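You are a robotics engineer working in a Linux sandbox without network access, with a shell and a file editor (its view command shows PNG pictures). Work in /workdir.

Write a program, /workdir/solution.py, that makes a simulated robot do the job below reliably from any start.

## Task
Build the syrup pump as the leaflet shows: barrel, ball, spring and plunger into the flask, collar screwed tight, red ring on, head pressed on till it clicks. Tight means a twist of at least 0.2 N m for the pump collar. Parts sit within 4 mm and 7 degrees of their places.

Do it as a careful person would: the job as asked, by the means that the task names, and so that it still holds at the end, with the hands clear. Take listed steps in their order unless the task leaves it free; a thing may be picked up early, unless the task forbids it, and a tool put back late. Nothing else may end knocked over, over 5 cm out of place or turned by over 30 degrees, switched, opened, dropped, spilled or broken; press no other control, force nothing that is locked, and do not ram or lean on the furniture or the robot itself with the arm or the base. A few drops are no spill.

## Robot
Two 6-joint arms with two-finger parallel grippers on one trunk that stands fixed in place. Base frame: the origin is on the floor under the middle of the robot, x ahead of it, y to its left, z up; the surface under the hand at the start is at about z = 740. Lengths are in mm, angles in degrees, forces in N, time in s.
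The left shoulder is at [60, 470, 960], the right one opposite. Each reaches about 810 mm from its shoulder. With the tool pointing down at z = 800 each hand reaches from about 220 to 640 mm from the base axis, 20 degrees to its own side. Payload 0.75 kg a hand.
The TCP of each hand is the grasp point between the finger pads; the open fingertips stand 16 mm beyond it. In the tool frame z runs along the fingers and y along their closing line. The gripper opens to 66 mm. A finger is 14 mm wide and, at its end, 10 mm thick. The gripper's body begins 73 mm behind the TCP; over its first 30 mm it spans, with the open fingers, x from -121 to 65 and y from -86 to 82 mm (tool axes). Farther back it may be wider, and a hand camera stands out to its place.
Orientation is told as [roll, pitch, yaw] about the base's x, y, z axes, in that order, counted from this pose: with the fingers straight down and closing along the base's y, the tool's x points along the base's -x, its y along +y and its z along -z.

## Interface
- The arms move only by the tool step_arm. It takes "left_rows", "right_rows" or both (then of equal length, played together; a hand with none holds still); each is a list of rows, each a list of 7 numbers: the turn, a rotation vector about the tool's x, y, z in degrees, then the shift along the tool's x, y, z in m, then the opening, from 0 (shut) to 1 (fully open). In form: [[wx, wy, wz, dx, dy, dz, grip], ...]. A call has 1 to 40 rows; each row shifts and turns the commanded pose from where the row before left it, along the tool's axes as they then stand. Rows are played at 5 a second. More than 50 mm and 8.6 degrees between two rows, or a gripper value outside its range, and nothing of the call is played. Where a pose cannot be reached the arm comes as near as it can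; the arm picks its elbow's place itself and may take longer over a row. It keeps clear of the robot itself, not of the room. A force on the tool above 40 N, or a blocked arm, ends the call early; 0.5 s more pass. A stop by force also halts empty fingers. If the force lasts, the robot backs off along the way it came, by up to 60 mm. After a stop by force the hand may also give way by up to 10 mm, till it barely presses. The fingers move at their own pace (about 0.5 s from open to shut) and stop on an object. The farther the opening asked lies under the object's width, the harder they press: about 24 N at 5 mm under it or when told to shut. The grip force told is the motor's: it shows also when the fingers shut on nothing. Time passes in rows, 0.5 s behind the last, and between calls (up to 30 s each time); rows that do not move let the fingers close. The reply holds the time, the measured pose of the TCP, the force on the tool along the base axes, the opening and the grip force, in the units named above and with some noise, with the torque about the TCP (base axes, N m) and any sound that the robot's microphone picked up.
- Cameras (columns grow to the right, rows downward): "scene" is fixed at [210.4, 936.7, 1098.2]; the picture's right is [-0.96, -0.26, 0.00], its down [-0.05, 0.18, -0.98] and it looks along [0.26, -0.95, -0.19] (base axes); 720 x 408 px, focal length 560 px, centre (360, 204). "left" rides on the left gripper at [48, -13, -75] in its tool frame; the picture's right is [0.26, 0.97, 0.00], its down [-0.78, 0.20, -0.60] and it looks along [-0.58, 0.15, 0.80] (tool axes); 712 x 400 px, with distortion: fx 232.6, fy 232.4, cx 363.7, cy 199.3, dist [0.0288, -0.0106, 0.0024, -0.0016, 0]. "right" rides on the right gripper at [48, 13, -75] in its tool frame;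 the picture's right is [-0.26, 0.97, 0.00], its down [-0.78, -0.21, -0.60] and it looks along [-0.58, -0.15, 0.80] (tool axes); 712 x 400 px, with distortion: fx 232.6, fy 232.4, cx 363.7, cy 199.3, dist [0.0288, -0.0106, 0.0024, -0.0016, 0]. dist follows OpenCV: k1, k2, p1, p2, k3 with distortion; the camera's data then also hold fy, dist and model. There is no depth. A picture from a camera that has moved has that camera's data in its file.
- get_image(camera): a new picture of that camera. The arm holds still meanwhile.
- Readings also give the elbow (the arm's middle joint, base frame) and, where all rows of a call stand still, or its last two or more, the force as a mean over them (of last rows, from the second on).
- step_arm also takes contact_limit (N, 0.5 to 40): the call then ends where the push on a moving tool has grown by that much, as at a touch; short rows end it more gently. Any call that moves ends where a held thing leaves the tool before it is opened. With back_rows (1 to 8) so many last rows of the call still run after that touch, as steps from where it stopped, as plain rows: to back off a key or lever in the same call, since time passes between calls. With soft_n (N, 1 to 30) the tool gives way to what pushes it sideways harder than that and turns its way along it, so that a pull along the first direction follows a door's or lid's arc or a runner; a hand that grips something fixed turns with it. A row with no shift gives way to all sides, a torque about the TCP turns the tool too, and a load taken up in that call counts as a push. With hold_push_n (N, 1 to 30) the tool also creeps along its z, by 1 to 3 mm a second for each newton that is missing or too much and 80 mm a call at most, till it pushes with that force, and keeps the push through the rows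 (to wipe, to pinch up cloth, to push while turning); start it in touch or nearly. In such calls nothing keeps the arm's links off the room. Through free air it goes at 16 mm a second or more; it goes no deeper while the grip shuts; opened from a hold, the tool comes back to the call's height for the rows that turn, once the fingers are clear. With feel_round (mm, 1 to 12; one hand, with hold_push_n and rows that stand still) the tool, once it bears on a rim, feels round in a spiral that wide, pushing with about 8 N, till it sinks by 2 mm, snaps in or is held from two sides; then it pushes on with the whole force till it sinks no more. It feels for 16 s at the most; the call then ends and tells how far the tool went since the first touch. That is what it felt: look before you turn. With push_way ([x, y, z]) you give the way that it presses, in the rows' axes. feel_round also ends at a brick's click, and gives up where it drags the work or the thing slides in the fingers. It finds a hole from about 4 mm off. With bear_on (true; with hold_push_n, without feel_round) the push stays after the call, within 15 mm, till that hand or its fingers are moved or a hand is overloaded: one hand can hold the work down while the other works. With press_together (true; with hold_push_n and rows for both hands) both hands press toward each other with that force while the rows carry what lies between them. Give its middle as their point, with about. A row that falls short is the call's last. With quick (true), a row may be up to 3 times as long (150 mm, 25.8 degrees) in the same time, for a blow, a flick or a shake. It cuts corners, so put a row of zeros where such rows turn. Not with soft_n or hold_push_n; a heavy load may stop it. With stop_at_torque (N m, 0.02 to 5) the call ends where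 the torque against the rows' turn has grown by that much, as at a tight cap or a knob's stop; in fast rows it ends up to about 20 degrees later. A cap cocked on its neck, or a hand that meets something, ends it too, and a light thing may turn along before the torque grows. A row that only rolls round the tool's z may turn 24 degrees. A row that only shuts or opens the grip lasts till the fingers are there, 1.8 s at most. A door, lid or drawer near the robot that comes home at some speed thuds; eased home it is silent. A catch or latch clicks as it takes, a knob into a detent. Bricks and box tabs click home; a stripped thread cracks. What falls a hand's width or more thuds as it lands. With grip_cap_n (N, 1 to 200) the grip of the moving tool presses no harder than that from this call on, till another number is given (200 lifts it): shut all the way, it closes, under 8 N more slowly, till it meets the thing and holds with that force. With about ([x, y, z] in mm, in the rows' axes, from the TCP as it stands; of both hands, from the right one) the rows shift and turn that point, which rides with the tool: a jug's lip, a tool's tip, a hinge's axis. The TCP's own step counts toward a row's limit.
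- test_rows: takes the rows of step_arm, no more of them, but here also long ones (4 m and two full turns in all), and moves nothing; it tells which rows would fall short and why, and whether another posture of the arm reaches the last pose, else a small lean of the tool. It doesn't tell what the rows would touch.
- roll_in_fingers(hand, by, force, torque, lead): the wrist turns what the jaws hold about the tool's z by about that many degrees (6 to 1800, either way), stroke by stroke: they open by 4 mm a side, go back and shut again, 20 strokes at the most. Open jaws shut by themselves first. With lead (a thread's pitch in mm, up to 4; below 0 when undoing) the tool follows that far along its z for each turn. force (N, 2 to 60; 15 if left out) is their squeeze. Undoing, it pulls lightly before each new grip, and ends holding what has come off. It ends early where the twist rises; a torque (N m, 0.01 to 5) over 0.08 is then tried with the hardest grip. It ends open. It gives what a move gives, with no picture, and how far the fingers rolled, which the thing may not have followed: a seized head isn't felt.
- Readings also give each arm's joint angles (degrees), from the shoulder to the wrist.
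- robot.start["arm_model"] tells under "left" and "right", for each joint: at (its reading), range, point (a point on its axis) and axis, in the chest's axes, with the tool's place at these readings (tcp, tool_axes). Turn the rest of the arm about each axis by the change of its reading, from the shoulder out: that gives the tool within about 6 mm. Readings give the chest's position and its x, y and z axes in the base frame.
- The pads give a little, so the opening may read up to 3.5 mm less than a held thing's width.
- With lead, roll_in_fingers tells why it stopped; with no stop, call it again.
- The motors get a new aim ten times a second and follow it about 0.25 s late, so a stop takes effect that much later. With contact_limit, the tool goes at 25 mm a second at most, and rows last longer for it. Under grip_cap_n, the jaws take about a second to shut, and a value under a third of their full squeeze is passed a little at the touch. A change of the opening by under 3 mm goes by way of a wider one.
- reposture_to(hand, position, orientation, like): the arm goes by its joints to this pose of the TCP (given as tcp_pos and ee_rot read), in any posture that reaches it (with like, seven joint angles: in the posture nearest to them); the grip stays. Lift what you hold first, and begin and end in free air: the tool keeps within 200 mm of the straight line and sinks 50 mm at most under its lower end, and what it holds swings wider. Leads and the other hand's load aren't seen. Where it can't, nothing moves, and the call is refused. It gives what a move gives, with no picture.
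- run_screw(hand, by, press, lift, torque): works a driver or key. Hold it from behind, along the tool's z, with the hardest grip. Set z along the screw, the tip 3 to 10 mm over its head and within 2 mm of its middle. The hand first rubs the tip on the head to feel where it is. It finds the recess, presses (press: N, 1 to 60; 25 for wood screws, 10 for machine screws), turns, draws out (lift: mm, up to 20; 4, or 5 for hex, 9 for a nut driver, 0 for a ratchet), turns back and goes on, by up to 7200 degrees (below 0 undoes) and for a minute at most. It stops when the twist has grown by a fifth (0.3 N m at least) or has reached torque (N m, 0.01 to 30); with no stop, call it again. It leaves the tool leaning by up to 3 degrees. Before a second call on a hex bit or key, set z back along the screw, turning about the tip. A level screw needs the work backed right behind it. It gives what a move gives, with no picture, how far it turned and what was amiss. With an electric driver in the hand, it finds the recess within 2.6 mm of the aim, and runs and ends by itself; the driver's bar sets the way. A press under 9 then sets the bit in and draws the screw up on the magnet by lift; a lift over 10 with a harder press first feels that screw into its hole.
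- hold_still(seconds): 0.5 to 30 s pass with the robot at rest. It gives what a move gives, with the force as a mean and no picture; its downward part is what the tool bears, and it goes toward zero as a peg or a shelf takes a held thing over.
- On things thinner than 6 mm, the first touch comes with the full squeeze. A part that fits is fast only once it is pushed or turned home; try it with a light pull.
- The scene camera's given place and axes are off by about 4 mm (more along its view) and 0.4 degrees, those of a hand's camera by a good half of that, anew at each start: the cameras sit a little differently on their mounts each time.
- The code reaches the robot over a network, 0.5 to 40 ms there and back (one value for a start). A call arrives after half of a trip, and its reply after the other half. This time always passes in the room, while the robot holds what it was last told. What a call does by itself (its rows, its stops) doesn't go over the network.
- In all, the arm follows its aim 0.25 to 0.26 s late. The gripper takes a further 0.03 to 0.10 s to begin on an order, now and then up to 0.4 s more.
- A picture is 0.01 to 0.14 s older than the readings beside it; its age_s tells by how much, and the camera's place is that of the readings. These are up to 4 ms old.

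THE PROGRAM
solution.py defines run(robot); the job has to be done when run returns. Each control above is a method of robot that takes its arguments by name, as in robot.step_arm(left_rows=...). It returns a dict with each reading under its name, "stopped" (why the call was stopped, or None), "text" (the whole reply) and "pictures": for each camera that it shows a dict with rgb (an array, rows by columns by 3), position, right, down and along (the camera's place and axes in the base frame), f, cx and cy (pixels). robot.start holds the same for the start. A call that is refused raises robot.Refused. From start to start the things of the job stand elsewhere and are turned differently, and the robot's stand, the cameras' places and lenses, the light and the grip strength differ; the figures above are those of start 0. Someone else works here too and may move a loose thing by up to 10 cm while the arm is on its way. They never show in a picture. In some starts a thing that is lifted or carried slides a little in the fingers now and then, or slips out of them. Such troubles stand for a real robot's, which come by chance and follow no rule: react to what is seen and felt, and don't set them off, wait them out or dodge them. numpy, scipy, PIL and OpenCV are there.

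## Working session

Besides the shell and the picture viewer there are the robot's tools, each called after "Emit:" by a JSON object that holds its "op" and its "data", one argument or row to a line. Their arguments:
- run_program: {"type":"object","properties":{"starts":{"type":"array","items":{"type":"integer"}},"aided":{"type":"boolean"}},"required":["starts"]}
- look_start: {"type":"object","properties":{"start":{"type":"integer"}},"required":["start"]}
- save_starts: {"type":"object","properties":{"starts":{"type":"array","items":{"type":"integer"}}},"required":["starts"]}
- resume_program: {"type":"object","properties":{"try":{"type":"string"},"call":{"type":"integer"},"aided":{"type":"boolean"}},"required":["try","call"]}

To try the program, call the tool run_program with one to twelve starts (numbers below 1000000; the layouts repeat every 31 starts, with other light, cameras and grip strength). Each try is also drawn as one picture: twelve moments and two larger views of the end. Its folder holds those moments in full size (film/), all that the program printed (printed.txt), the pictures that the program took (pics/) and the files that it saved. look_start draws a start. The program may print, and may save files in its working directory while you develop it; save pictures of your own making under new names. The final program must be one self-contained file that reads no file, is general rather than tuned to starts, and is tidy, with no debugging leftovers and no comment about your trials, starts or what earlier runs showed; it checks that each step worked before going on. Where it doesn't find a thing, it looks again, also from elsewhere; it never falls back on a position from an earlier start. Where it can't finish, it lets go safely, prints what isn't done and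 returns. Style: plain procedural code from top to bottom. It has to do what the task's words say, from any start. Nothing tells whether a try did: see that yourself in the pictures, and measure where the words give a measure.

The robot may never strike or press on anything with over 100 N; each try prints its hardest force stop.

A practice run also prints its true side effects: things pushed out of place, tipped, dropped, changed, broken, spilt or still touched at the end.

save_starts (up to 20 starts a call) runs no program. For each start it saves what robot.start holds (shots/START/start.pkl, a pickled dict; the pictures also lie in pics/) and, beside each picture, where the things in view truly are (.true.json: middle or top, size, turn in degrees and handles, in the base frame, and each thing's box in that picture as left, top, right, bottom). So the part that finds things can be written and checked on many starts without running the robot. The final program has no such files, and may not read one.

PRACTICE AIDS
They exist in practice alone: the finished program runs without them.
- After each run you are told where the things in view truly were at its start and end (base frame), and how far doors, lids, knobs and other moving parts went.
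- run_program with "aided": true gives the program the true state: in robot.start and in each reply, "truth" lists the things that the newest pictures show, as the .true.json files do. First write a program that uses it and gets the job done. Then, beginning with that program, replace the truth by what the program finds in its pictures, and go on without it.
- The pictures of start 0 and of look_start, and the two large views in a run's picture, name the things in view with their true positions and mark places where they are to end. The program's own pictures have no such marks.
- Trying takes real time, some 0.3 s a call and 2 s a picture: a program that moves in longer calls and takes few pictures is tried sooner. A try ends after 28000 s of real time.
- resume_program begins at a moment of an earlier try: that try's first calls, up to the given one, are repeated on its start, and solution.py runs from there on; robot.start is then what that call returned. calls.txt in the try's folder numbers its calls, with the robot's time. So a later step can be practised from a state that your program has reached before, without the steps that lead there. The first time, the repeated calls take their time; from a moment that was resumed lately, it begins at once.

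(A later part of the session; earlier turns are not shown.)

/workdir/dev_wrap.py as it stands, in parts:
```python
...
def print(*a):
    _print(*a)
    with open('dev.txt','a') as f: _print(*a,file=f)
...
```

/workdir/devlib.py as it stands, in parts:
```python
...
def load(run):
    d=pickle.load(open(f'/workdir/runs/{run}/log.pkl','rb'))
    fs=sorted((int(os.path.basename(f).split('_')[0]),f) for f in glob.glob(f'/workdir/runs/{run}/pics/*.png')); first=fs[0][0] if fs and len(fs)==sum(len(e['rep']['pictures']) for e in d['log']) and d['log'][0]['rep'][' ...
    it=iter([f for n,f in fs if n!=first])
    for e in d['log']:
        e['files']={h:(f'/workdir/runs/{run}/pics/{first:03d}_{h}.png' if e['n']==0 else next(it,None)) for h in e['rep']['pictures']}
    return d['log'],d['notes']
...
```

Emit:
{"op": "run_program", "data": {
  "starts": [1000,1001,1002,1003,1004,1005,1006,1007,1008,1009,1010,1011]
}}

```text
start 1000: the program ran to its end; ended at 707 s after 495 calls; force stops 0; side effects: none; picture: runs/036_start1000/film.png
truly, at the start (base frame, mm): syrup flask middle [431.0, 259.0, 815.0], turned -9.0 degrees; pump barrel middle [487.0, -133.0, 760.0], turned -99.0 degrees; valve ball middle [384.0, -48.0, 754.0], turned 76.0 degrees; pump spring middle [354.0, -83.0, 763.0], turned -168.0 degrees; pump plunger middle [530.0, -30.0, 785.0], turned -90.0 degrees; portion ring middle [431.0, 96.0, 754.0], turned -7.0 degrees; pump collar middle [362.0, -208.0, 750.0], turned -60.0 degrees; pump head middle [553.0, 74.0, 762.0], turned 90.0 degrees; pump parts board middle [425.0, -35.0, 766.0], turned -90.0 degrees; pump leaflet middle [712.0, 247.0, 873.0], turned -88.0 degrees
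truly, at the end (base frame, mm): syrup flask middle [430.0, 259.0, 815.0], turned -10.0 degrees; pump plunger middle [429.0, 259.0, 906.0], turned 175.0 degrees; portion ring middle [430.0, 260.0, 903.0], turned 5.0 degrees; pump collar middle [430.0, 259.0, 886.0], turned -29.0 degrees; pump head middle [425.0, 240.0, 944.0], turned -11.0 degrees
the barrel is in place
the ball is in place
the spring is in place
the plunger is in place
the collar is in place
the ring is in place
the head is in place

start 1001: the program ran to its end; ended at 987 s after 512 calls; force stops 0; side effects: none; picture: runs/036_start1001/film.png
truly, at the start (base frame, mm): syrup flask middle [417.0, 118.0, 815.0], turned 75.0 degrees; pump barrel middle [551.0, -226.0, 760.0], turned 71.0 degrees; valve ball middle [303.0, -323.0, 746.0], turned 121.0 degrees; pump spring middle [409.0, -238.0, 763.0], turned -94.0 degrees; pump plunger middle [580.0, -180.0, 785.0], turned -90.0 degrees; portion ring middle [409.0, 28.0, 746.0], turned 157.0 degrees; pump collar middle [526.0, -102.0, 758.0], turned -80.0 degrees; pump head middle [708.0, -239.0, 754.0], turned 109.0 degrees; pump parts board middle [475.0, -185.0, 766.0], turned -90.0 degrees
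truly, at the end (base frame, mm): syrup flask middle [479.0, 109.0, 815.0], turned 76.0 degrees; pump barrel middle [479.0, 110.0, 824.0], turned -44.0 degrees; pump spring middle [478.0, 110.0, 854.0], turned -50.0 degrees; pump plunger middle [580.0, -180.0, 785.0], turned -90.0 degrees; portion ring middle [409.0, 28.0, 746.0], turned 157.0 degrees; pump collar middle [526.0, -102.0, 758.0], turned -80.0 degrees; pump head middle [708.0, -239.0, 754.0], turned 109.0 degrees; scrap tray middle [535.0, 660.0, 755.0], turned -90.0 degrees
the flask was not where it had been
the barrel is in place
the ball is in place
the spring is not in its place
there is no way to get at the spring
there is no way to get at the spring
there is no way to get at the spring
there is no way to get at the spring
there is no way to get at the spring
there is no way to get at the spring
there is no way to get at the spring
there is no way to get at the spring
there is no way to get at the spring
there is no way to get at the spring
there is no way to get at the spring
there is no way to get at the spring
there is no way to get at the spring
there is no way to get at the spring
there is no way to get at the spring
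there is no way to get at the spring
there is no way to get at the spring
there is no way to get at the spring
there is no way to get at the spring
Not done: spring, plunger, collar, ring, head, because the spring could not be put on

start 1002: the program ran to its end; ended at 743 s after 511 calls; force stops 0; side effects: none; picture: runs/036_start1002/film.png
truly, at the start (base frame, mm): syrup flask middle [373.0, 272.0, 815.0], turned -18.0 degrees; pump barrel middle [430.0, -15.0, 760.0], turned 78.0 degrees; valve ball middle [366.0, -56.0, 754.0], turned 39.0 degrees; pump spring middle [247.0, -148.0, 747.0], turned 96.0 degrees; pump plunger middle [533.0, -30.0, 785.0], turned -87.0 degrees; portion ring middle [497.0, 270.0, 746.0], turned -132.0 degrees; pump collar middle [374.0, -185.0, 756.0], turned -56.0 degrees; pump head middle [537.0, 83.0, 762.0], turned 37.0 degrees; pump parts board middle [429.0, -40.0, 766.0], turned -87.0 degrees
truly, at the end (base frame, mm): syrup flask middle [371.0, 272.0, 815.0], turned -20.0 degrees; pump plunger middle [371.0, 271.0, 906.0], turned -133.0 degrees; portion ring middle [371.0, 271.0, 903.0], turned -176.0 degrees; pump collar middle [371.0, 272.0, 886.0], turned -152.0 degrees; pump head middle [364.0, 252.0, 945.0], turned -21.0 degrees
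the barrel is in place
the ball is in place
the spring is not where it was
the spring is in place
the plunger is in place
the collar is in place
the ring is in place
the head is in place

start 1003: the program ran to its end; ended at 776 s after 522 calls; force stops 0; side effects: none; picture: runs/036_start1003/film.png
truly, at the start (base frame, mm): syrup flask middle [506.0, 152.0, 815.0], turned -11.0 degrees; pump barrel middle [481.0, 36.0, 754.0], turned -178.0 degrees; valve ball middle [271.0, -186.0, 754.0], turned -90.0 degrees; pump spring middle [338.0, -72.0, 763.0], turned 108.0 degrees; pump plunger middle [530.0, -130.0, 785.0], turned -90.0 degrees; portion ring middle [397.0, 120.0, 746.0], turned 60.0 degrees; pump collar middle [444.0, -32.0, 758.0], turned 25.0 degrees; pump head middle [630.0, -178.0, 754.0], turned 154.0 degrees; pump parts board middle [425.0, -135.0, 766.0], turned -90.0 degrees; pump leaflet middle [706.0, 174.0, 873.0], turned -89.0 degrees
truly, at the end (base frame, mm): syrup flask middle [506.0, 152.0, 815.0], turned -11.0 degrees; pump plunger middle [506.0, 152.0, 906.0], turned 30.0 degrees; portion ring middle [506.0, 153.0, 903.0], turned -109.0 degrees; pump collar middle [506.0, 152.0, 886.0], turned 38.0 degrees; pump head middle [501.0, 133.0, 944.0], turned -13.0 degrees; scrap tray middle [485.0, 710.0, 755.0], turned -90.0 degrees
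the barrel is in place
the ball is in place
the spring is in place
the plunger is in place
the collar is in place
the ring has shifted in the fingers
the ring is in place
the head is in place

start 1004: the program ran to its end; ended at 696 s after 473 calls; force stops 0; side effects: none; picture: runs/036_start1004/film.png
truly, at the start (base frame, mm): syrup flask middle [495.0, 290.0, 815.0], turned -40.0 degrees; pump barrel middle [339.0, -79.0, 760.0], turned 80.0 degrees; valve ball middle [450.0, -65.0, 754.0], turned -36.0 degrees; pump spring middle [322.0, -134.0, 763.0], turned 176.0 degrees; pump plunger middle [513.0, -32.0, 785.0], turned -90.0 degrees; portion ring middle [352.0, 285.0, 746.0], turned -25.0 degrees; pump collar middle [449.0, -183.0, 755.0], turned 90.0 degrees; pump head middle [371.0, 20.0, 762.0], turned 59.0 degrees; pump parts board middle [408.0, -36.0, 766.0], turned -90.0 degrees
truly, at the end (base frame, mm): syrup flask middle [495.0, 290.0, 815.0], turned -41.0 degrees; pump plunger middle [494.0, 290.0, 906.0], turned 158.0 degrees; portion ring middle [494.0, 290.0, 903.0], turned -16.0 degrees; pump collar middle [495.0, 290.0, 886.0], turned -37.0 degrees; pump head middle [481.0, 275.0, 945.0], turned -41.0 degrees
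the barrel is in place
the ball is in place
the spring is in place
the plunger is in place
the collar is in place
the ring is in place
the head is in place

start 1005: the program ran to its end; ended at 746 s after 511 calls; force stops 0; side effects: none; picture: runs/036_start1005/film.png
truly, at the start (base frame, mm): syrup flask middle [351.0, 191.0, 815.0], turned 98.0 degrees; pump barrel middle [508.0, 83.0, 752.0], turned -135.0 degrees; valve ball middle [381.0, -123.0, 754.0], turned -63.0 degrees; pump spring middle [459.0, -25.0, 763.0], turned -12.0 degrees; pump plunger middle [480.0, -80.0, 785.0], turned -90.0 degrees; portion ring middle [436.0, 138.0, 746.0], turned -73.0 degrees; pump collar middle [325.0, -171.0, 758.0], turned 26.0 degrees; pump head middle [551.0, -228.0, 754.0], turned 113.0 degrees; pump parts board middle [375.0, -85.0, 766.0], turned -90.0 degrees; pump leaflet middle [660.0, 180.0, 873.0], turned -90.0 degrees
truly, at the end (base frame, mm): syrup flask middle [349.0, 192.0, 815.0], turned 96.0 degrees; pump plunger middle [349.0, 191.0, 906.0], turned -70.0 degrees; portion ring middle [349.0, 192.0, 903.0], turned -122.0 degrees; pump collar middle [349.0, 192.0, 886.0], turned 48.0 degrees; pump head middle [370.0, 192.0, 944.0], turned 96.0 degrees
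the barrel is in place
the ball is in place
the spring is in place
the plunger is in place
the collar is in place
the ring is in place
the head is not where it was
the head is in place

start 1006: the program ran to its end; ended at 731 s after 491 calls; force stops 0; side effects: none; picture: runs/036_start1006/film.png
truly, at the start (base frame, mm): syrup flask middle [421.0, 276.0, 815.0], turned -176.0 degrees; pump barrel middle [644.0, -171.0, 752.0], turned -13.0 degrees; valve ball middle [294.0, -133.0, 754.0], turned 21.0 degrees; pump spring middle [318.0, -186.0, 747.0], turned 180.0 degrees; pump plunger middle [530.0, -30.0, 785.0], turned -90.0 degrees; portion ring middle [384.0, 63.0, 754.0], turned -105.0 degrees; pump collar middle [518.0, 172.0, 750.0], turned -16.0 degrees; pump head middle [520.0, -201.0, 754.0], turned 27.0 degrees; pump parts board middle [425.0, -35.0, 766.0], turned -90.0 degrees; pump leaflet middle [703.0, 244.0, 873.0], turned -91.0 degrees
truly, at the end (base frame, mm): syrup flask middle [421.0, 277.0, 815.0], turned -177.0 degrees; portion ring middle [420.0, 277.0, 903.0], turned -83.0 degrees; pump collar middle [421.0, 277.0, 886.0], turned -13.0 degrees; pump head middle [419.0, 297.0, 945.0], turned -177.0 degrees
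the barrel is in place
the ball is in place
the spring is in place
the plunger is in place
the collar is in place
the ring is in place
the head is in place

start 1007: the program ran to its end; ended at 737 s after 510 calls; force stops 0; side effects: none; picture: runs/036_start1007/film.png
truly, at the start (base frame, mm): syrup flask middle [381.0, 230.0, 815.0], turned 87.0 degrees; pump barrel middle [535.0, 44.0, 760.0], turned -137.0 degrees; valve ball middle [396.0, 53.0, 754.0], turned 51.0 degrees; pump spring middle [349.0, -133.0, 763.0], turned -109.0 degrees; pump plunger middle [530.0, -30.0, 785.0], turned -90.0 degrees; portion ring middle [477.0, 172.0, 746.0], turned -158.0 degrees; pump collar middle [482.0, -137.0, 758.0], turned -16.0 degrees; pump head middle [619.0, -50.0, 754.0], turned -108.0 degrees; pump parts board middle [425.0, -35.0, 766.0], turned -90.0 degrees
truly, at the end (base frame, mm): syrup flask middle [380.0, 231.0, 815.0], turned 84.0 degrees; pump plunger middle [380.0, 230.0, 906.0], turned -19.0 degrees; portion ring middle [381.0, 231.0, 903.0], turned 162.0 degrees; pump collar middle [380.0, 231.0, 886.0], turned 0.0 degrees; pump head middle [401.0, 227.0, 944.0], turned 83.0 degrees
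the barrel is in place
the ball is in place
the spring is in place
the plunger is in place
the collar is in place
the ring is in place
the head is in place

start 1008: the program ran to its end; ended at 846 s after 594 calls; force stops 0; side effects: none; picture: runs/036_start1008/film.png
truly, at the start (base frame, mm): syrup flask middle [403.0, 142.0, 815.0], turned -151.0 degrees; pump barrel middle [559.0, -286.0, 752.0], turned 150.0 degrees; valve ball middle [359.0, -107.0, 754.0], turned -61.0 degrees; pump spring middle [414.0, -177.0, 763.0], turned 38.0 degrees; pump plunger middle [480.0, -180.0, 785.0], turned -90.0 degrees; portion ring middle [301.0, -68.0, 754.0], turned 51.0 degrees; pump collar middle [311.0, -180.0, 758.0], turned -34.0 degrees; pump head middle [471.0, -7.0, 754.0], turned 82.0 degrees; pump parts board middle [375.0, -185.0, 766.0], turned -90.0 degrees; pump leaflet middle [668.0, 75.0, 873.0], turned -90.0 degrees
truly, at the end (base frame, mm): syrup flask middle [353.0, 171.0, 815.0], turned -152.0 degrees; pump plunger middle [352.0, 171.0, 906.0], turned 62.0 degrees; portion ring middle [352.0, 171.0, 903.0], turned 72.0 degrees; pump collar middle [353.0, 171.0, 886.0], turned 2.0 degrees; pump head middle [343.0, 188.0, 945.0], turned -153.0 degrees; scrap tray middle [435.0, 660.0, 755.0], turned -90.0 degrees; pump parts board middle [375.0, -185.0, 766.0], turned -90.0 degrees
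the flask was not where it had been
the barrel is in place
the ball is in place
the spring is in place
the plunger is in place
the collar is in place
the ring is in place
the head is in place

start 1009: the program ran to its end; ended at 749 s after 531 calls; force stops 0; side effects: none; picture: runs/036_start1009/film.png
truly, at the start (base frame, mm): syrup flask middle [434.0, 287.0, 815.0], turned -47.0 degrees; pump barrel middle [442.0, -216.0, 752.0], turned -104.0 degrees; valve ball middle [282.0, -33.0, 754.0], turned -117.0 degrees; pump spring middle [323.0, -192.0, 747.0], turned -11.0 degrees; pump plunger middle [530.0, -30.0, 785.0], turned -90.0 degrees; portion ring middle [362.0, 175.0, 746.0], turned -132.0 degrees; pump collar middle [553.0, 252.0, 750.0], turned -155.0 degrees; pump head middle [467.0, -37.0, 762.0], turned -36.0 degrees; pump parts board middle [425.0, -35.0, 766.0], turned -90.0 degrees; pump leaflet middle [719.0, 221.0, 873.0], turned -90.0 degrees
truly, at the end (base frame, mm): syrup flask middle [433.0, 286.0, 815.0], turned -50.0 degrees; pump plunger middle [432.0, 286.0, 906.0], turned -143.0 degrees; portion ring middle [433.0, 286.0, 903.0], turned -89.0 degrees; pump collar middle [433.0, 286.0, 886.0], turned -140.0 degrees; pump head middle [417.0, 273.0, 945.0], turned -50.0 degrees
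the barrel is in place
the ball is in place
something is in the way of the right hand
the spring is in place
the plunger is in place
the collar is in place
the ring is in place
the head is in place

start 1010: the program ran to its end; ended at 774 s after 517 calls; force stops 0; side effects: none; picture: runs/036_start1010/film.png
truly, at the start (base frame, mm): syrup flask middle [466.0, 270.0, 815.0], turned 148.0 degrees; pump barrel middle [481.0, 24.0, 760.0], turned -5.0 degrees; valve ball middle [524.0, -197.0, 754.0], turned -38.0 degrees; pump spring middle [373.0, -131.0, 763.0], turned -50.0 degrees; pump plunger middle [530.0, -80.0, 785.0], turned -90.0 degrees; portion ring middle [454.0, 168.0, 746.0], turned -2.0 degrees; pump collar middle [472.0, -99.0, 758.0], turned -99.0 degrees; pump head middle [472.0, -281.0, 754.0], turned 107.0 degrees; pump parts board middle [425.0, -85.0, 766.0], turned -90.0 degrees
truly, at the end (base frame, mm): syrup flask middle [466.0, 271.0, 815.0], turned 148.0 degrees; portion ring middle [465.0, 272.0, 903.0], turned 31.0 degrees; pump collar middle [466.0, 271.0, 886.0], turned -65.0 degrees; pump head middle [476.0, 288.0, 945.0], turned 148.0 degrees
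the barrel is in place
the ball is in place
the spring is in place
the plunger is in place
the collar is in place
the ring is in place
the head is in place

start 1011: the program ran to its end; ended at 872 s after 578 calls; force stops 0; side effects: none; picture: runs/036_start1011/film.png
truly, at the start (base frame, mm): syrup flask middle [404.0, 99.0, 815.0], turned 3.0 degrees; pump barrel middle [477.0, -53.0, 760.0], turned 70.0 degrees; valve ball middle [370.0, -193.0, 754.0], turned 81.0 degrees; pump spring middle [305.0, -353.0, 755.0], turned 38.0 degrees; pump plunger middle [480.0, -180.0, 785.0], turned -90.0 degrees; portion ring middle [307.0, 91.0, 746.0], turned -116.0 degrees; pump collar middle [307.0, -6.0, 750.0], turned 99.0 degrees; pump head middle [367.0, -259.0, 762.0], turned 94.0 degrees; pump parts board middle [375.0, -185.0, 766.0], turned -90.0 degrees; pump leaflet middle [661.0, 54.0, 873.0], turned -91.0 degrees
truly, at the end (base frame, mm): syrup flask middle [403.0, 99.0, 815.0], turned 1.0 degrees; pump plunger middle [403.0, 99.0, 906.0], turned 110.0 degrees; portion ring middle [403.0, 99.0, 903.0], turned 146.0 degrees; pump collar middle [403.0, 99.0, 886.0], turned 115.0 degrees; pump head middle [403.0, 79.0, 944.0], turned 0.0 degrees; scrap tray middle [435.0, 660.0, 755.0], turned -90.0 degrees; pump parts board middle [375.0, -185.0, 766.0], turned -90.0 degrees
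the barrel is in place
the ball is in place
the spring is in place
the plunger is in place
the collar is in place
the ring is in place
the head is in place
```

```bash
cd /workdir; ls runs/036_start1001 runs/036_start1001/pics | head -130; grep -n "get_image" runs/036_start1001/calls.txt | tail -100 | head -60; cat devlib.py | head -60
```

```text
runs/036_start1001:
calls.txt
film
film.png
pics
printed.txt
solution.py

runs/036_start1001/pics:
000_left.json
000_left.png
000_right.json
000_right.png
000_scene.json
000_scene.png
008_left.json
008_left.png
011_left.json
011_left.png
013_left.json
013_left.png
016_left.json
016_left.png
018_left.json
018_left.png
021_left.json
021_left.png
023_left.json
023_left.png
025_left.json
025_left.png
028_left.json
028_left.png
030_left.json
030_left.png
036_right.json
036_right.png
039_right.json
039_right.png
041_right.json
041_right.png
043_right.json
043_right.png
046_right.json
046_right.png
048_right.json
048_right.png
052_right.json
052_right.png
054_right.json
054_right.png
056_right.json
056_right.png
058_right.json
058_right.png
064_right.json
064_right.png
066_right.json
066_right.png
081_right.json
081_right.png
086_right.json
086_right.png
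097_left.json
097_left.png
099_left.json
099_left.png
108_left.json
108_left.png
111_left.json
111_left.png
114_left.json
114_left.png
116_left.json
116_left.png
119_left.json
119_left.png
121_left.json
121_left.png
123_left.json
123_left.png
125_left.json
125_left.png
128_left.json
128_left.png
131_left.json
131_left.png
133_left.json
133_left.png
139_right.json
139_right.png
141_right.json
141_right.png
143_right.json
143_right.png
146_right.json
146_right.png
148_right.json
148_right.png
150_right.json
150_right.png
153_right.json
153_right.png
156_right.json
156_right.png
161_left.json
161_left.png
163_left.json
163_left.png
182_left.json
182_left.png
189_left.json
189_left.png
191_left.json
191_left.png
195_right.json
195_right.png
197_right.json
197_right.png
206_right.json
206_right.png
209_right.json
209_right.png
221_left.json
221_left.png
223_left.json
223_left.png
232_left.json
232_left.png
235_left.json
274:274 433.1 s get_image
276:276 434.4 s get_image
278:278 435.6 s get_image
280:280 437.2 s get_image
282:282 438.7 s get_image
285:285 447.2 s get_image
287:287 450.2 s get_image
289:289 455.7 s get_image
292:292 459.2 s get_image
294:294 462.4 s get_image
297:297 478.9 s get_image
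299:299 481.9 s get_image
301:301 487.3 s get_image
304:304 490.9 s get_image
306:306 494.1 s get_image
309:309 508.8 s get_image
311:311 511.8 s get_image
313:313 517.3 s get_image
316:316 520.9 s get_image
318:318 524.1 s get_image
321:321 537.4 s get_image
323:323 540.4 s get_image
325:325 545.8 s get_image
328:328 549.4 s get_image
330:330 552.6 s get_image
333:333 565.8 s get_image
335:335 568.8 s get_image
337:337 574.2 s get_image
340:340 577.7 s get_image
342:342 581.0 s get_image
345:345 593.6 s get_image
347:347 596.6 s get_image
349:349 602.1 s get_image
352:352 605.6 s get_image
354:354 608.8 s get_image
357:357 621.7 s get_image
359:359 624.7 s get_image
361:361 630.3 s get_image
364:364 633.9 s get_image
366:366 637.1 s get_image
369:369 650.7 s get_image
371:371 653.9 s get_image
373:373 659.3 s get_image
376:376 662.8 s get_image
378:378 666.0 s get_image
381:381 680.1 s get_image
383:383 683.1 s get_image
385:385 688.8 s get_image
388:388 692.3 s get_image
390:390 695.5 s get_image
393:393 708.8 s get_image
395:395 711.8 s get_image
397:397 717.2 s get_image
400:400 720.8 s get_image
402:402 724.0 s get_image
405:405 737.1 s get_image
407:407 740.1 s get_image
409:409 745.5 s get_image
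412:412 749.0 s get_image
414:414 752.2 s get_image
import glob, pickle, os, sys
for _f in sorted(glob.glob('/workdir/src/*.py')): exec(compile(open(_f).read(),_f,'exec'))
np.set_printoptions(precision=2,suppress=True,linewidth=200)
def load(run):
    d=pickle.load(open(f'/workdir/runs/{run}/log.pkl','rb'))
    fs=sorted((int(os.path.basename(f).split('_')[0]),f) for f in glob.glob(f'/workdir/runs/{run}/pics/*.png')); first=fs[0][0] if fs and len(fs)==sum(len(e['rep']['pictures']) for e in d['log']) and d['log'][0]['rep']['pictures'] else -1
    it=iter([f for n,f in fs if n!=first])
    for e in d['log']:
        e['files']={h:(f'/workdir/runs/{run}/pics/{first:03d}_{h}.png' if e['n']==0 else next(it,None)) for h in e['rep']['pictures']}
    return d['log'],d['notes']
def getpic(run,e,h):
    p=dict(e['rep']['pictures'][h]); p['rgb']=cv2.imread(e['files'][h])[...,::-1].copy(); return p
def reset():
    STATE.clear(); STATE.update({'things':{},'built':[],'ruled_out':[],'unchecked':[],'last place':{},'leaflet':None,'board':np.zeros(3)})
    for h in HANDS: STATE[h]={"offsets": np.zeros(6), "flex": np.zeros(6), "mount": np.zeros(6), "grip": 66.0,"holds":None,"lost":False}
def views_of(run,only=None,cal=False):
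    L,_=load(run); reset(); out=[]
    for e in L:
        if 'left_tcp_pos' in e['rep']: take_reply(e['rep'])
        for h in e['rep']['pictures']:
            if h in HANDS and (only is None or e['n'] in only):
                if cal and e['cal']:
                    for g in HANDS: STATE[g].update({k:e['cal'][g][k] for k in('offsets','flex','mount')})
                v=make_view(h,getpic(run,e,h)); v['n']=e['n']; out.append(v)
    return out
def truths(run):
    T={}
    for e in load(run)[0]:
        for t in e['rep'].get('truth') or []: T[t['name'].split()[-1]]=t
    return T
def show(ims,cols,path='/workdir/tmp/a.png',gamma=.75):
    ims=[np.dstack([i]*3) if i.ndim==2 else i for i in ims]; H=max(i.shape[0] for i in ims); W=max(i.shape[1] for i in ims)
    ims=[np.pad(i,((0,H-i.shape[0]),(0,W-i.shape[1]),(0,0))) for i in ims]
    while len(ims)%cols: ims.append(np.zeros_like(ims[0]))
    a=np.vstack([np.hstack(ims[k:k+cols]) for k in range(0,len(ims),cols)])
    cv2.imwrite(path,(255*(np.clip(a,0,255)/255.)**gamma).astype(np.uint8)[...,::-1])
def calibrated(run):
    V=views_of(run,only=range(50))
    for h in HANDS: calibrate_mount(h,[v for v in V if v['hand']==h and v['width']>20])
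    V=V[2:]
    for v in V: v['pose']=camera_pose(v['hand'],v['q'])
    m=calibrate_joints(V); return V,m
def overlay(v,solids,size=None,zoom=None,blockers=(),centre=None,out=400,text=''):
    pts,_=edges_seen(v,solids,blockers); allp=project(v,surface_points(solids,8))
    u=np.round((allp.min(0)+allp.max(0))/2 if centre is None else project(v,centre)); s=int(size or min(np.ptp(allp,axis=0).max()*1.2+14,400)); z=out/s
    im=cv2.warpAffine(whitened(v)*200,np.array([[z,0,out/2-z*u[0]],[0,z,out/2-z*u[1]]]),(out,out),flags=cv2.INTER_CUBIC)
    for q in project(v,pts): cv2.circle(im,tuple(np.round(((q-u)*z+out/2)*8).astype(int).tolist()),6,(0,255,0),-1,shift=3)
    im=im[::-1,::-1].copy(); cv2.putText(im,f"{v.get('n','')} {text}",(3,14),0,.5,(255,255,0),1); return im
def run_of(st): return os.path.basename(sorted(glob.glob(f'/workdir/runs/*_start{st}'))[-1])
def x_pose(t,B=None,b=None):
    name=t['name'].split()[-1]; c=np.array(t['centre'],float); d=0
    if b is not None:
        d=B[2]-wrap(b['yaw']+90); c=np.r_[B[:2],0]+about_z(d)@(c-[*b['centre'][:2],0])
    if name=='leaflet': return np.r_[c[:2],740]-101*heading(t['yaw']+90+d),about_z(t['yaw']+90+d)
    R=about_z(t['yaw']-90+d)@about_y(t['tilt'] if name!='ball' else 0)
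    return c-R@[19.5*(name=='head'),0,HEIGHT[name]/2],R
def survey_data(st):
    """calibrated survey views and true poses in the believed frame"""
    f=f'/workdir/tmp/ds/{st}.pkl'; run=os.path.basename(sorted(glob.glob(f'/workdir/runs/*_start{st}'))[0])
    if not os.path.exists(f):
```

View /workdir/runs/036_start1001/film.png

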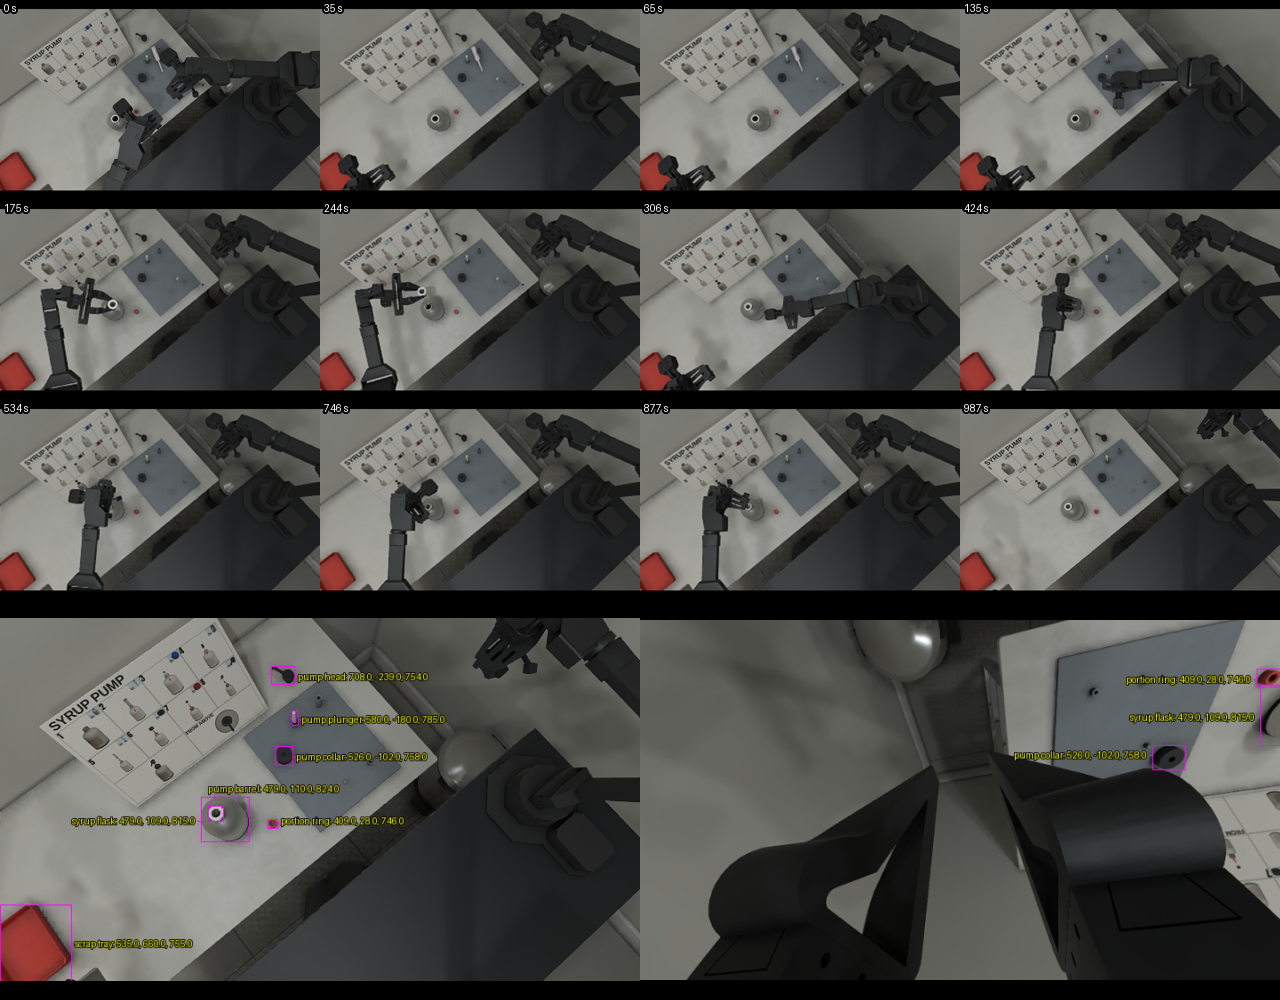

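```bash
cd /workdir; sed -n 228,290p runs/036_start1001/calls.txt | awk '{printf "%s:%s ", $1,$4}'; echo; ls runs/036_start1001/pics | grep png | awk -F_ '$1>228 && $1<300' | tr '\n' ' '; cat runs/036_start1001/pics/235_left.json; sed -n 60,200p devlib.py; sed -n 80,120p dev_wrap.py
```

```text
228:step_arm 229:step_arm 230:step_arm 231:get_image 232:step_arm 233:get_image 234:step_arm 235:step_arm 236:step_arm 237:step_arm 238:step_arm 239:step_arm 240:reposture_to 241:step_arm 242:step_arm 243:step_arm 244:get_image 245:reposture_to 246:step_arm 247:get_image 248:step_arm 249:step_arm 250:step_arm 251:step_arm 252:step_arm 253:step_arm 254:step_arm 255:get_image 256:step_arm 257:get_image 258:step_arm 259:get_image 260:step_arm 261:step_arm 262:step_arm 263:step_arm 264:step_arm 265:step_arm 266:step_arm 267:step_arm 268:get_image 269:step_arm 270:step_arm 271:step_arm 272:reposture_to 273:step_arm 274:get_image 275:step_arm 276:get_image 277:step_arm 278:get_image 279:step_arm 280:get_image 281:step_arm 282:get_image 283:step_arm 284:step_arm 285:get_image 286:step_arm 287:get_image 288:step_arm 289:get_image 290:reposture_to 
232_left.png 235_left.png 238_left.png 242_left.png 247_left.png 252_right.png 255_right.png 264_right.png 266_right.png 278_left.png 281_left.png 290_left.png 292_left.png 294_left.png {"position": [419.4, 98.6, 1008.3], "right": [0.5222, 0.8516, 0.0456], "down": [0.6689, -0.4422, 0.5976], "along": [0.529, -0.2815, -0.8006], "f": 232.6, "cx": 363.7, "cy": 199.3, "fy": 232.4, "dist": [0.0288, -0.0106, 0.0024, -0.0016, 0], "model": "radial", "age_s": 0.047}    if not os.path.exists(f):
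        V,m=calibrated(run); os.makedirs('/workdir/tmp/ds',exist_ok=True)
        pickle.dump({k:v for k,v in STATE.items() if k!='reply'},open(f,'wb'))
    V=views_of(run,only=range(50))[2:]; STATE.update(pickle.load(open(f,'rb'))); [STATE[h].update(holds=None,lost=False) for h in HANDS]
    for v in V: v['pose']=camera_pose(v['hand'],v['q'])
    T=truths(run); STATE['things']={}
    return V,{n:x_pose(T[n],STATE['board'],T['board']) for n in T if n in SHAPES or n=='leaflet'}
def restore(run,n,tag=None):
    """STATE as at the last snapshot up to call n, with the arms as at call n"""
    d=pickle.load(open(f'/workdir/runs/{run}/log.pkl','rb')); L,_=load(run)
    s=[s for s in d['snaps'] if s[0]<=n and (tag is None or s[1]==tag)][-1]; STATE.clear(); STATE.update(s[2])
    for h in HANDS: STATE[h]['first picture']=getpic(run,L[0],h)
    take_reply([e for e in L if e['n']<=n and 'left_tcp_pos' in e['rep']][-1]['rep']); return s[:2]
    _hook('press_home',None,lambda r,c:_say('pressed',r,STATE['reply']['left_ft_force']))
    _hook('regain',lambda:_say('regain'))
_run=run
def run(robot):
    np.set_printoptions(precision=2,suppress=True,linewidth=200)
    open('dev.txt','w').close(); r=_Rec(robot); _R[:]=[r]; NOTES.clear(); SNAPS.clear(); t=_time.process_time()
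    if not globals().get('_HOOKED'): _hooks(); globals()['_HOOKED']=True
    try: (globals().get('_resume') or _run)(r)
    except Exception: print(_tb.format_exc())
    finally:
        _say('END cpu %.0f'%(_time.process_time()-t))
        _pickle.dump(dict(log=r.log,notes=NOTES,snaps=SNAPS),open('log.pkl','wb'))
```

```bash
cd /workdir; cat > tmp/pp.py <<'E'
import sys,glob,os,json,cv2,numpy as np
run=sys.argv[1]; a,b=int(sys.argv[2]),int(sys.argv[3]); cols=int(sys.argv[4]) if len(sys.argv)>4 else 3
calls=[int(l.split()[0]) for l in open(f'/workdir/runs/{run}/calls.txt') if 'get_image' in l]
fs=sorted((int(os.path.basename(f).split('_')[0]),f) for f in glob.glob(f'/workdir/runs/{run}/pics/*.png'))
fs=[f for n,f in fs if n!=fs[0][0]]
print(len(calls),len(fs))
ims=[]
for c,f in zip(calls,fs):
    if a<=c<=b:
        im=cv2.imread(f)[::-1,::-1].copy(); im=(255*(im/255.)**.7).astype(np.uint8)
        cv2.putText(im,f'{c} {os.path.basename(f)}',(3,16),0,.6,(0,255,255),1); ims.append(im); print(c,os.path.basename(f),json.load(open(f[:-3]+'json'))['position'])
while len(ims)%cols: ims.append(0*ims[0])
cv2.imwrite('/workdir/tmp/a.png',np.vstack([np.hstack(ims[k:k+cols]) for k in range(0,len(ims),cols)]))
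E
python3 tmp/pp.py 036_start1001 231 282 3
```

```text
171 171
231 264_right.png [363.4, -249.1, 875.1]
233 266_right.png [308.2, -53.3, 870.9]
244 278_left.png [290.9, -16.7, 887.1]
247 281_left.png [340.3, 33.5, 886.6]
255 290_left.png [311.4, 16.4, 862.6]
257 292_left.png [416.3, 104.9, 1011.3]
259 294_left.png [468.3, 156.4, 1011.0]
268 304_left.png [434.0, 137.0, 980.2]
274 310_left.png [475.3, 106.4, 1004.5]
276 312_left.png [474.7, 106.8, 1029.2]
278 314_left.png [475.3, 106.9, 1052.3]
280 316_left.png [493.5, 138.8, 1053.8]
282 318_left.png [456.8, 73.9, 1056.4]
```

View /workdir/tmp/a.png

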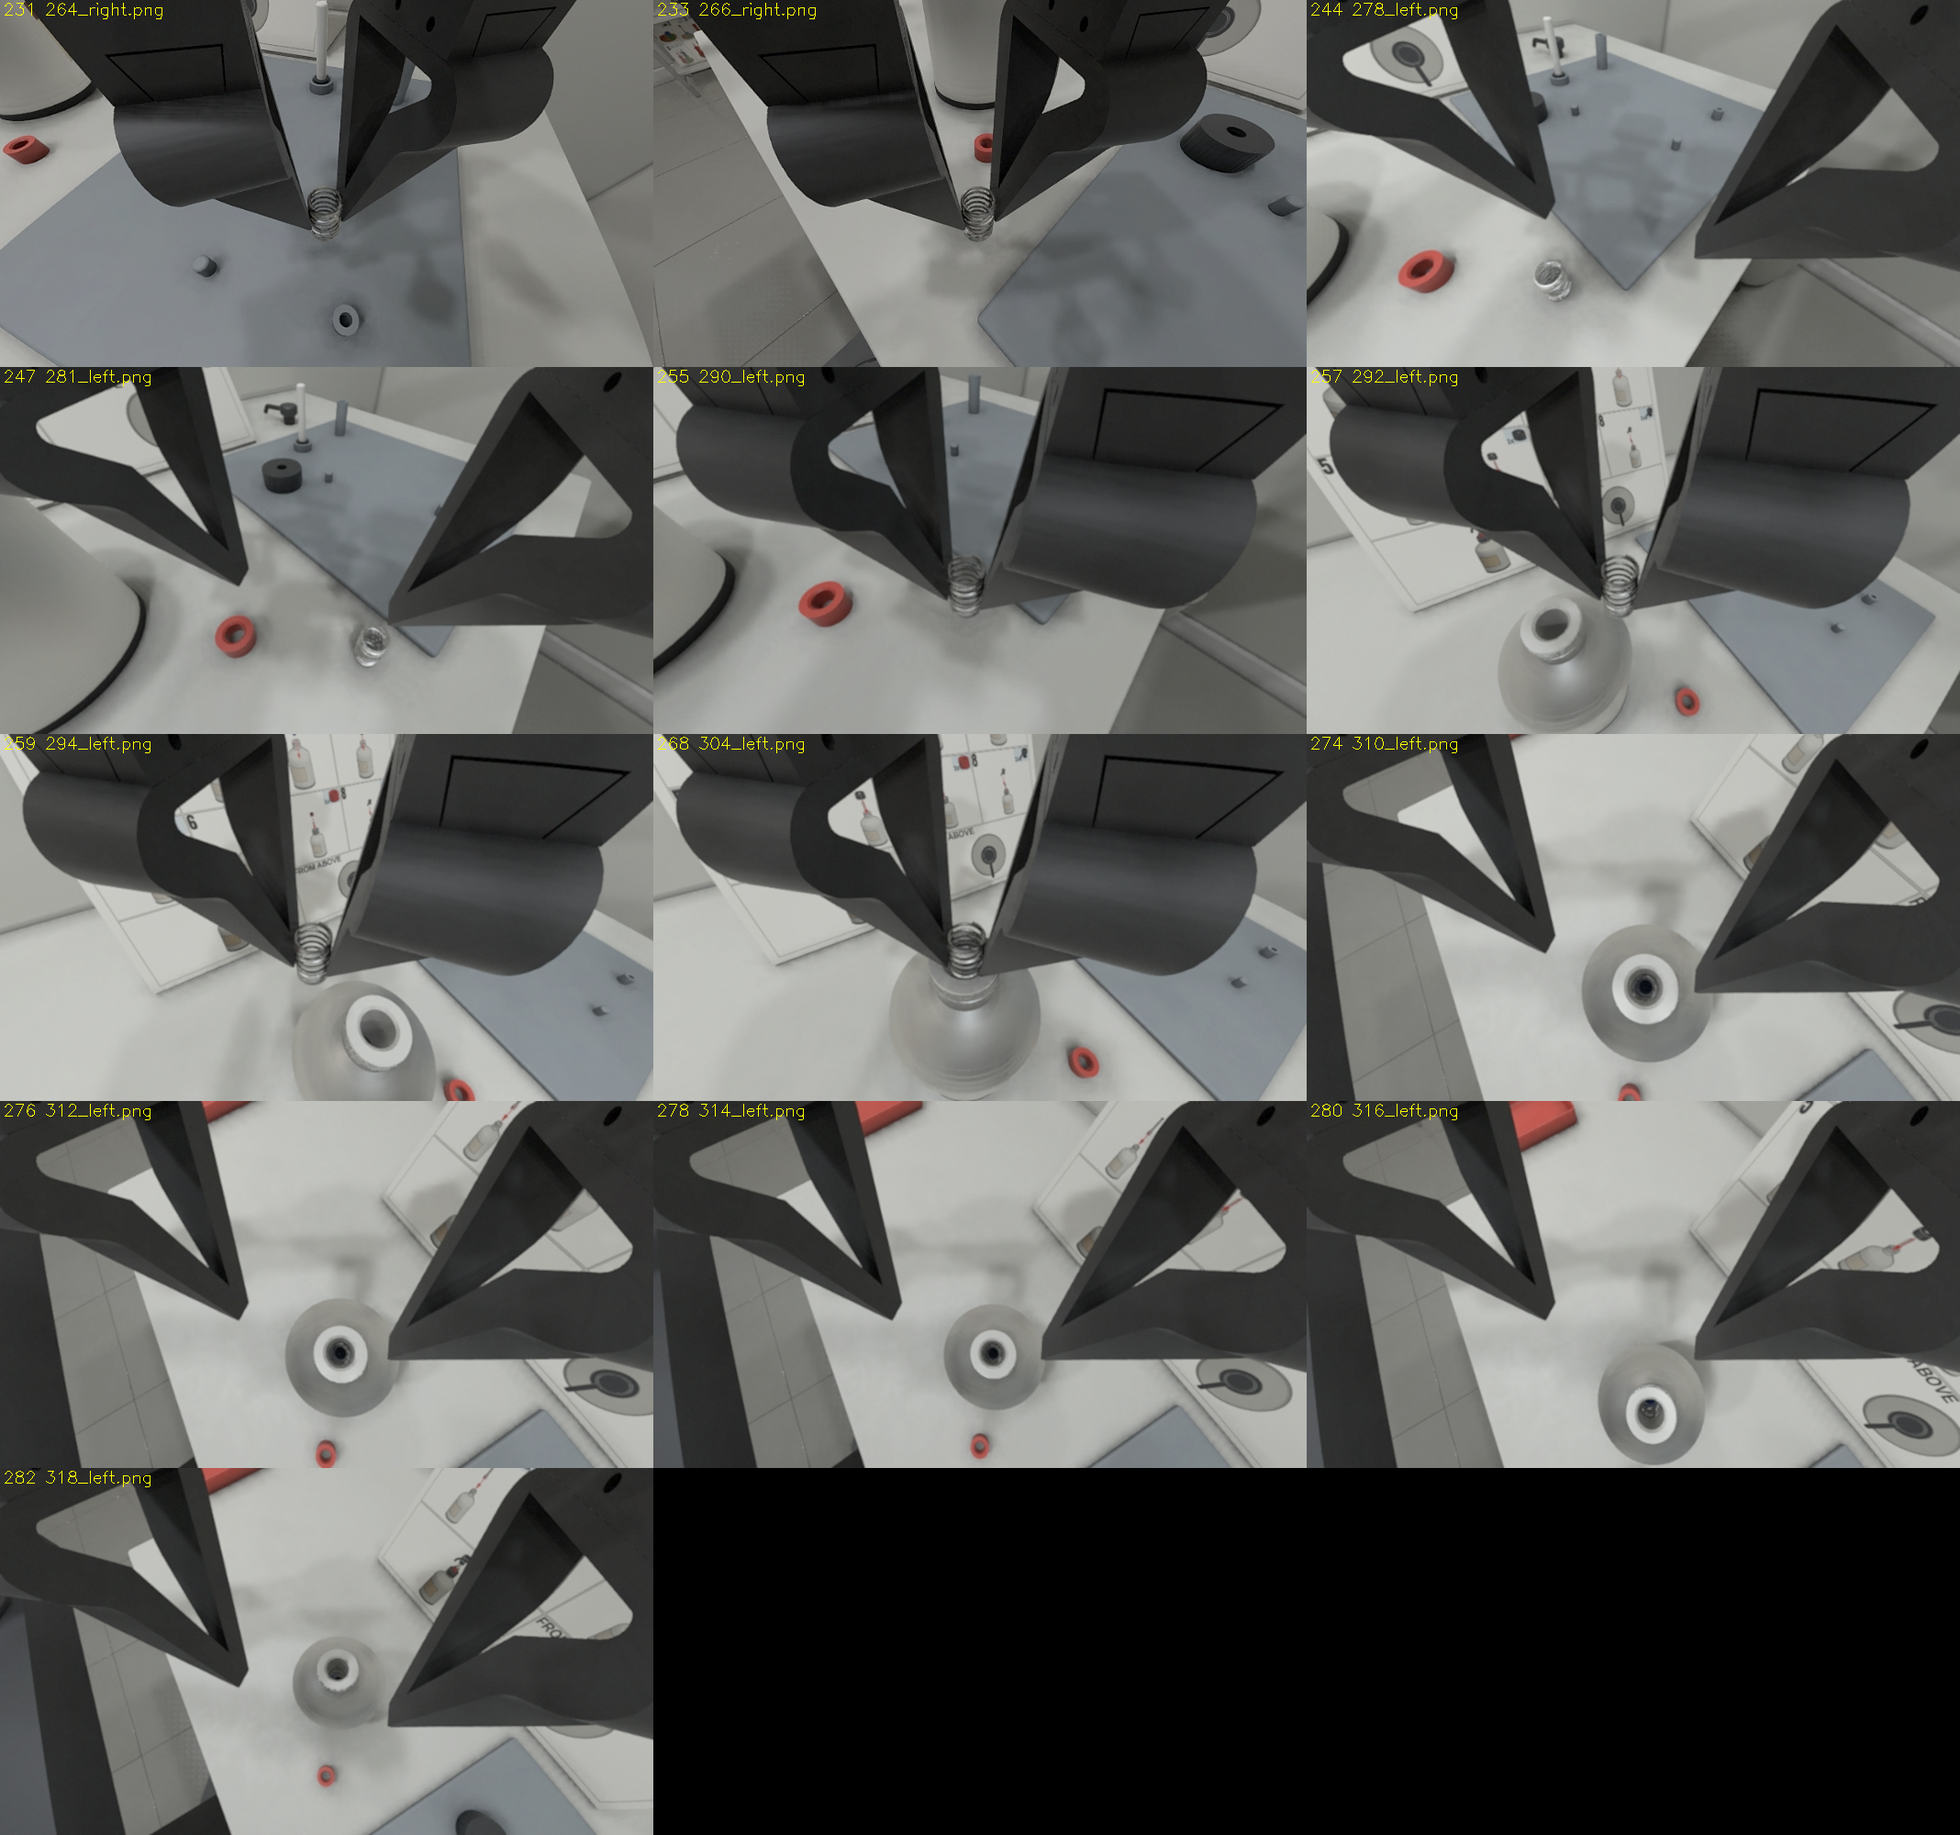

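```bash
cd /workdir; python3 tmp/pp.py 036_start1001 205 226 3; cat > tmp/z.py <<'E'
import cv2,numpy as np,json,sys
ims=[]
run='036_start1001'
for f in sys.argv[1:]:
    im=cv2.imread(f'/workdir/runs/{run}/pics/{f}_left.png'); j=json.load(open(f'/workdir/runs/{run}/pics/{f}_left.json'))
    g=cv2.GaussianBlur(im.mean(2),(0,0),3); sub=g[90:160,310:380]; y,x=np.unravel_index(sub.argmin(),sub.shape); y+=90;x+=310
    c=im[y-24:y+24,x-24:x+24]; print(f,x,y,c[22:27,22:27].reshape(-1,3).mean(0)[::-1], np.median(im[40:60,330:380].reshape(-1,3),0)[::-1])
    ims.append(cv2.resize((255*(c/255.)**.55).astype(np.uint8),(480,480),interpolation=cv2.INTER_NEAREST))
cv2.imwrite('/workdir/tmp/a.png',np.hstack(ims))
E
```

```text
171 171
206 238_left.png [470.3, 150.4, 1003.8]
210 242_left.png [438.8, 132.8, 985.3]
215 247_left.png [473.4, 106.1, 1005.8]
219 252_right.png [395.8, -267.9, 896.7]
222 255_right.png [362.1, -209.9, 896.9]
```

```bash
cd /workdir; python3 tmp/z.py 247 310 312 314
```

```text
247 340 125 [ 5.64  6.96 13.68] [113.5 115.  111. ]
310 342 124 [3.4  4.6  7.48] [100.  102.   96.5]
312 341 125 [4.08 4.84 6.36] [147. 148. 143.]
314 342 124 [2.92 3.68 6.  ] [141. 143. 138.]
```

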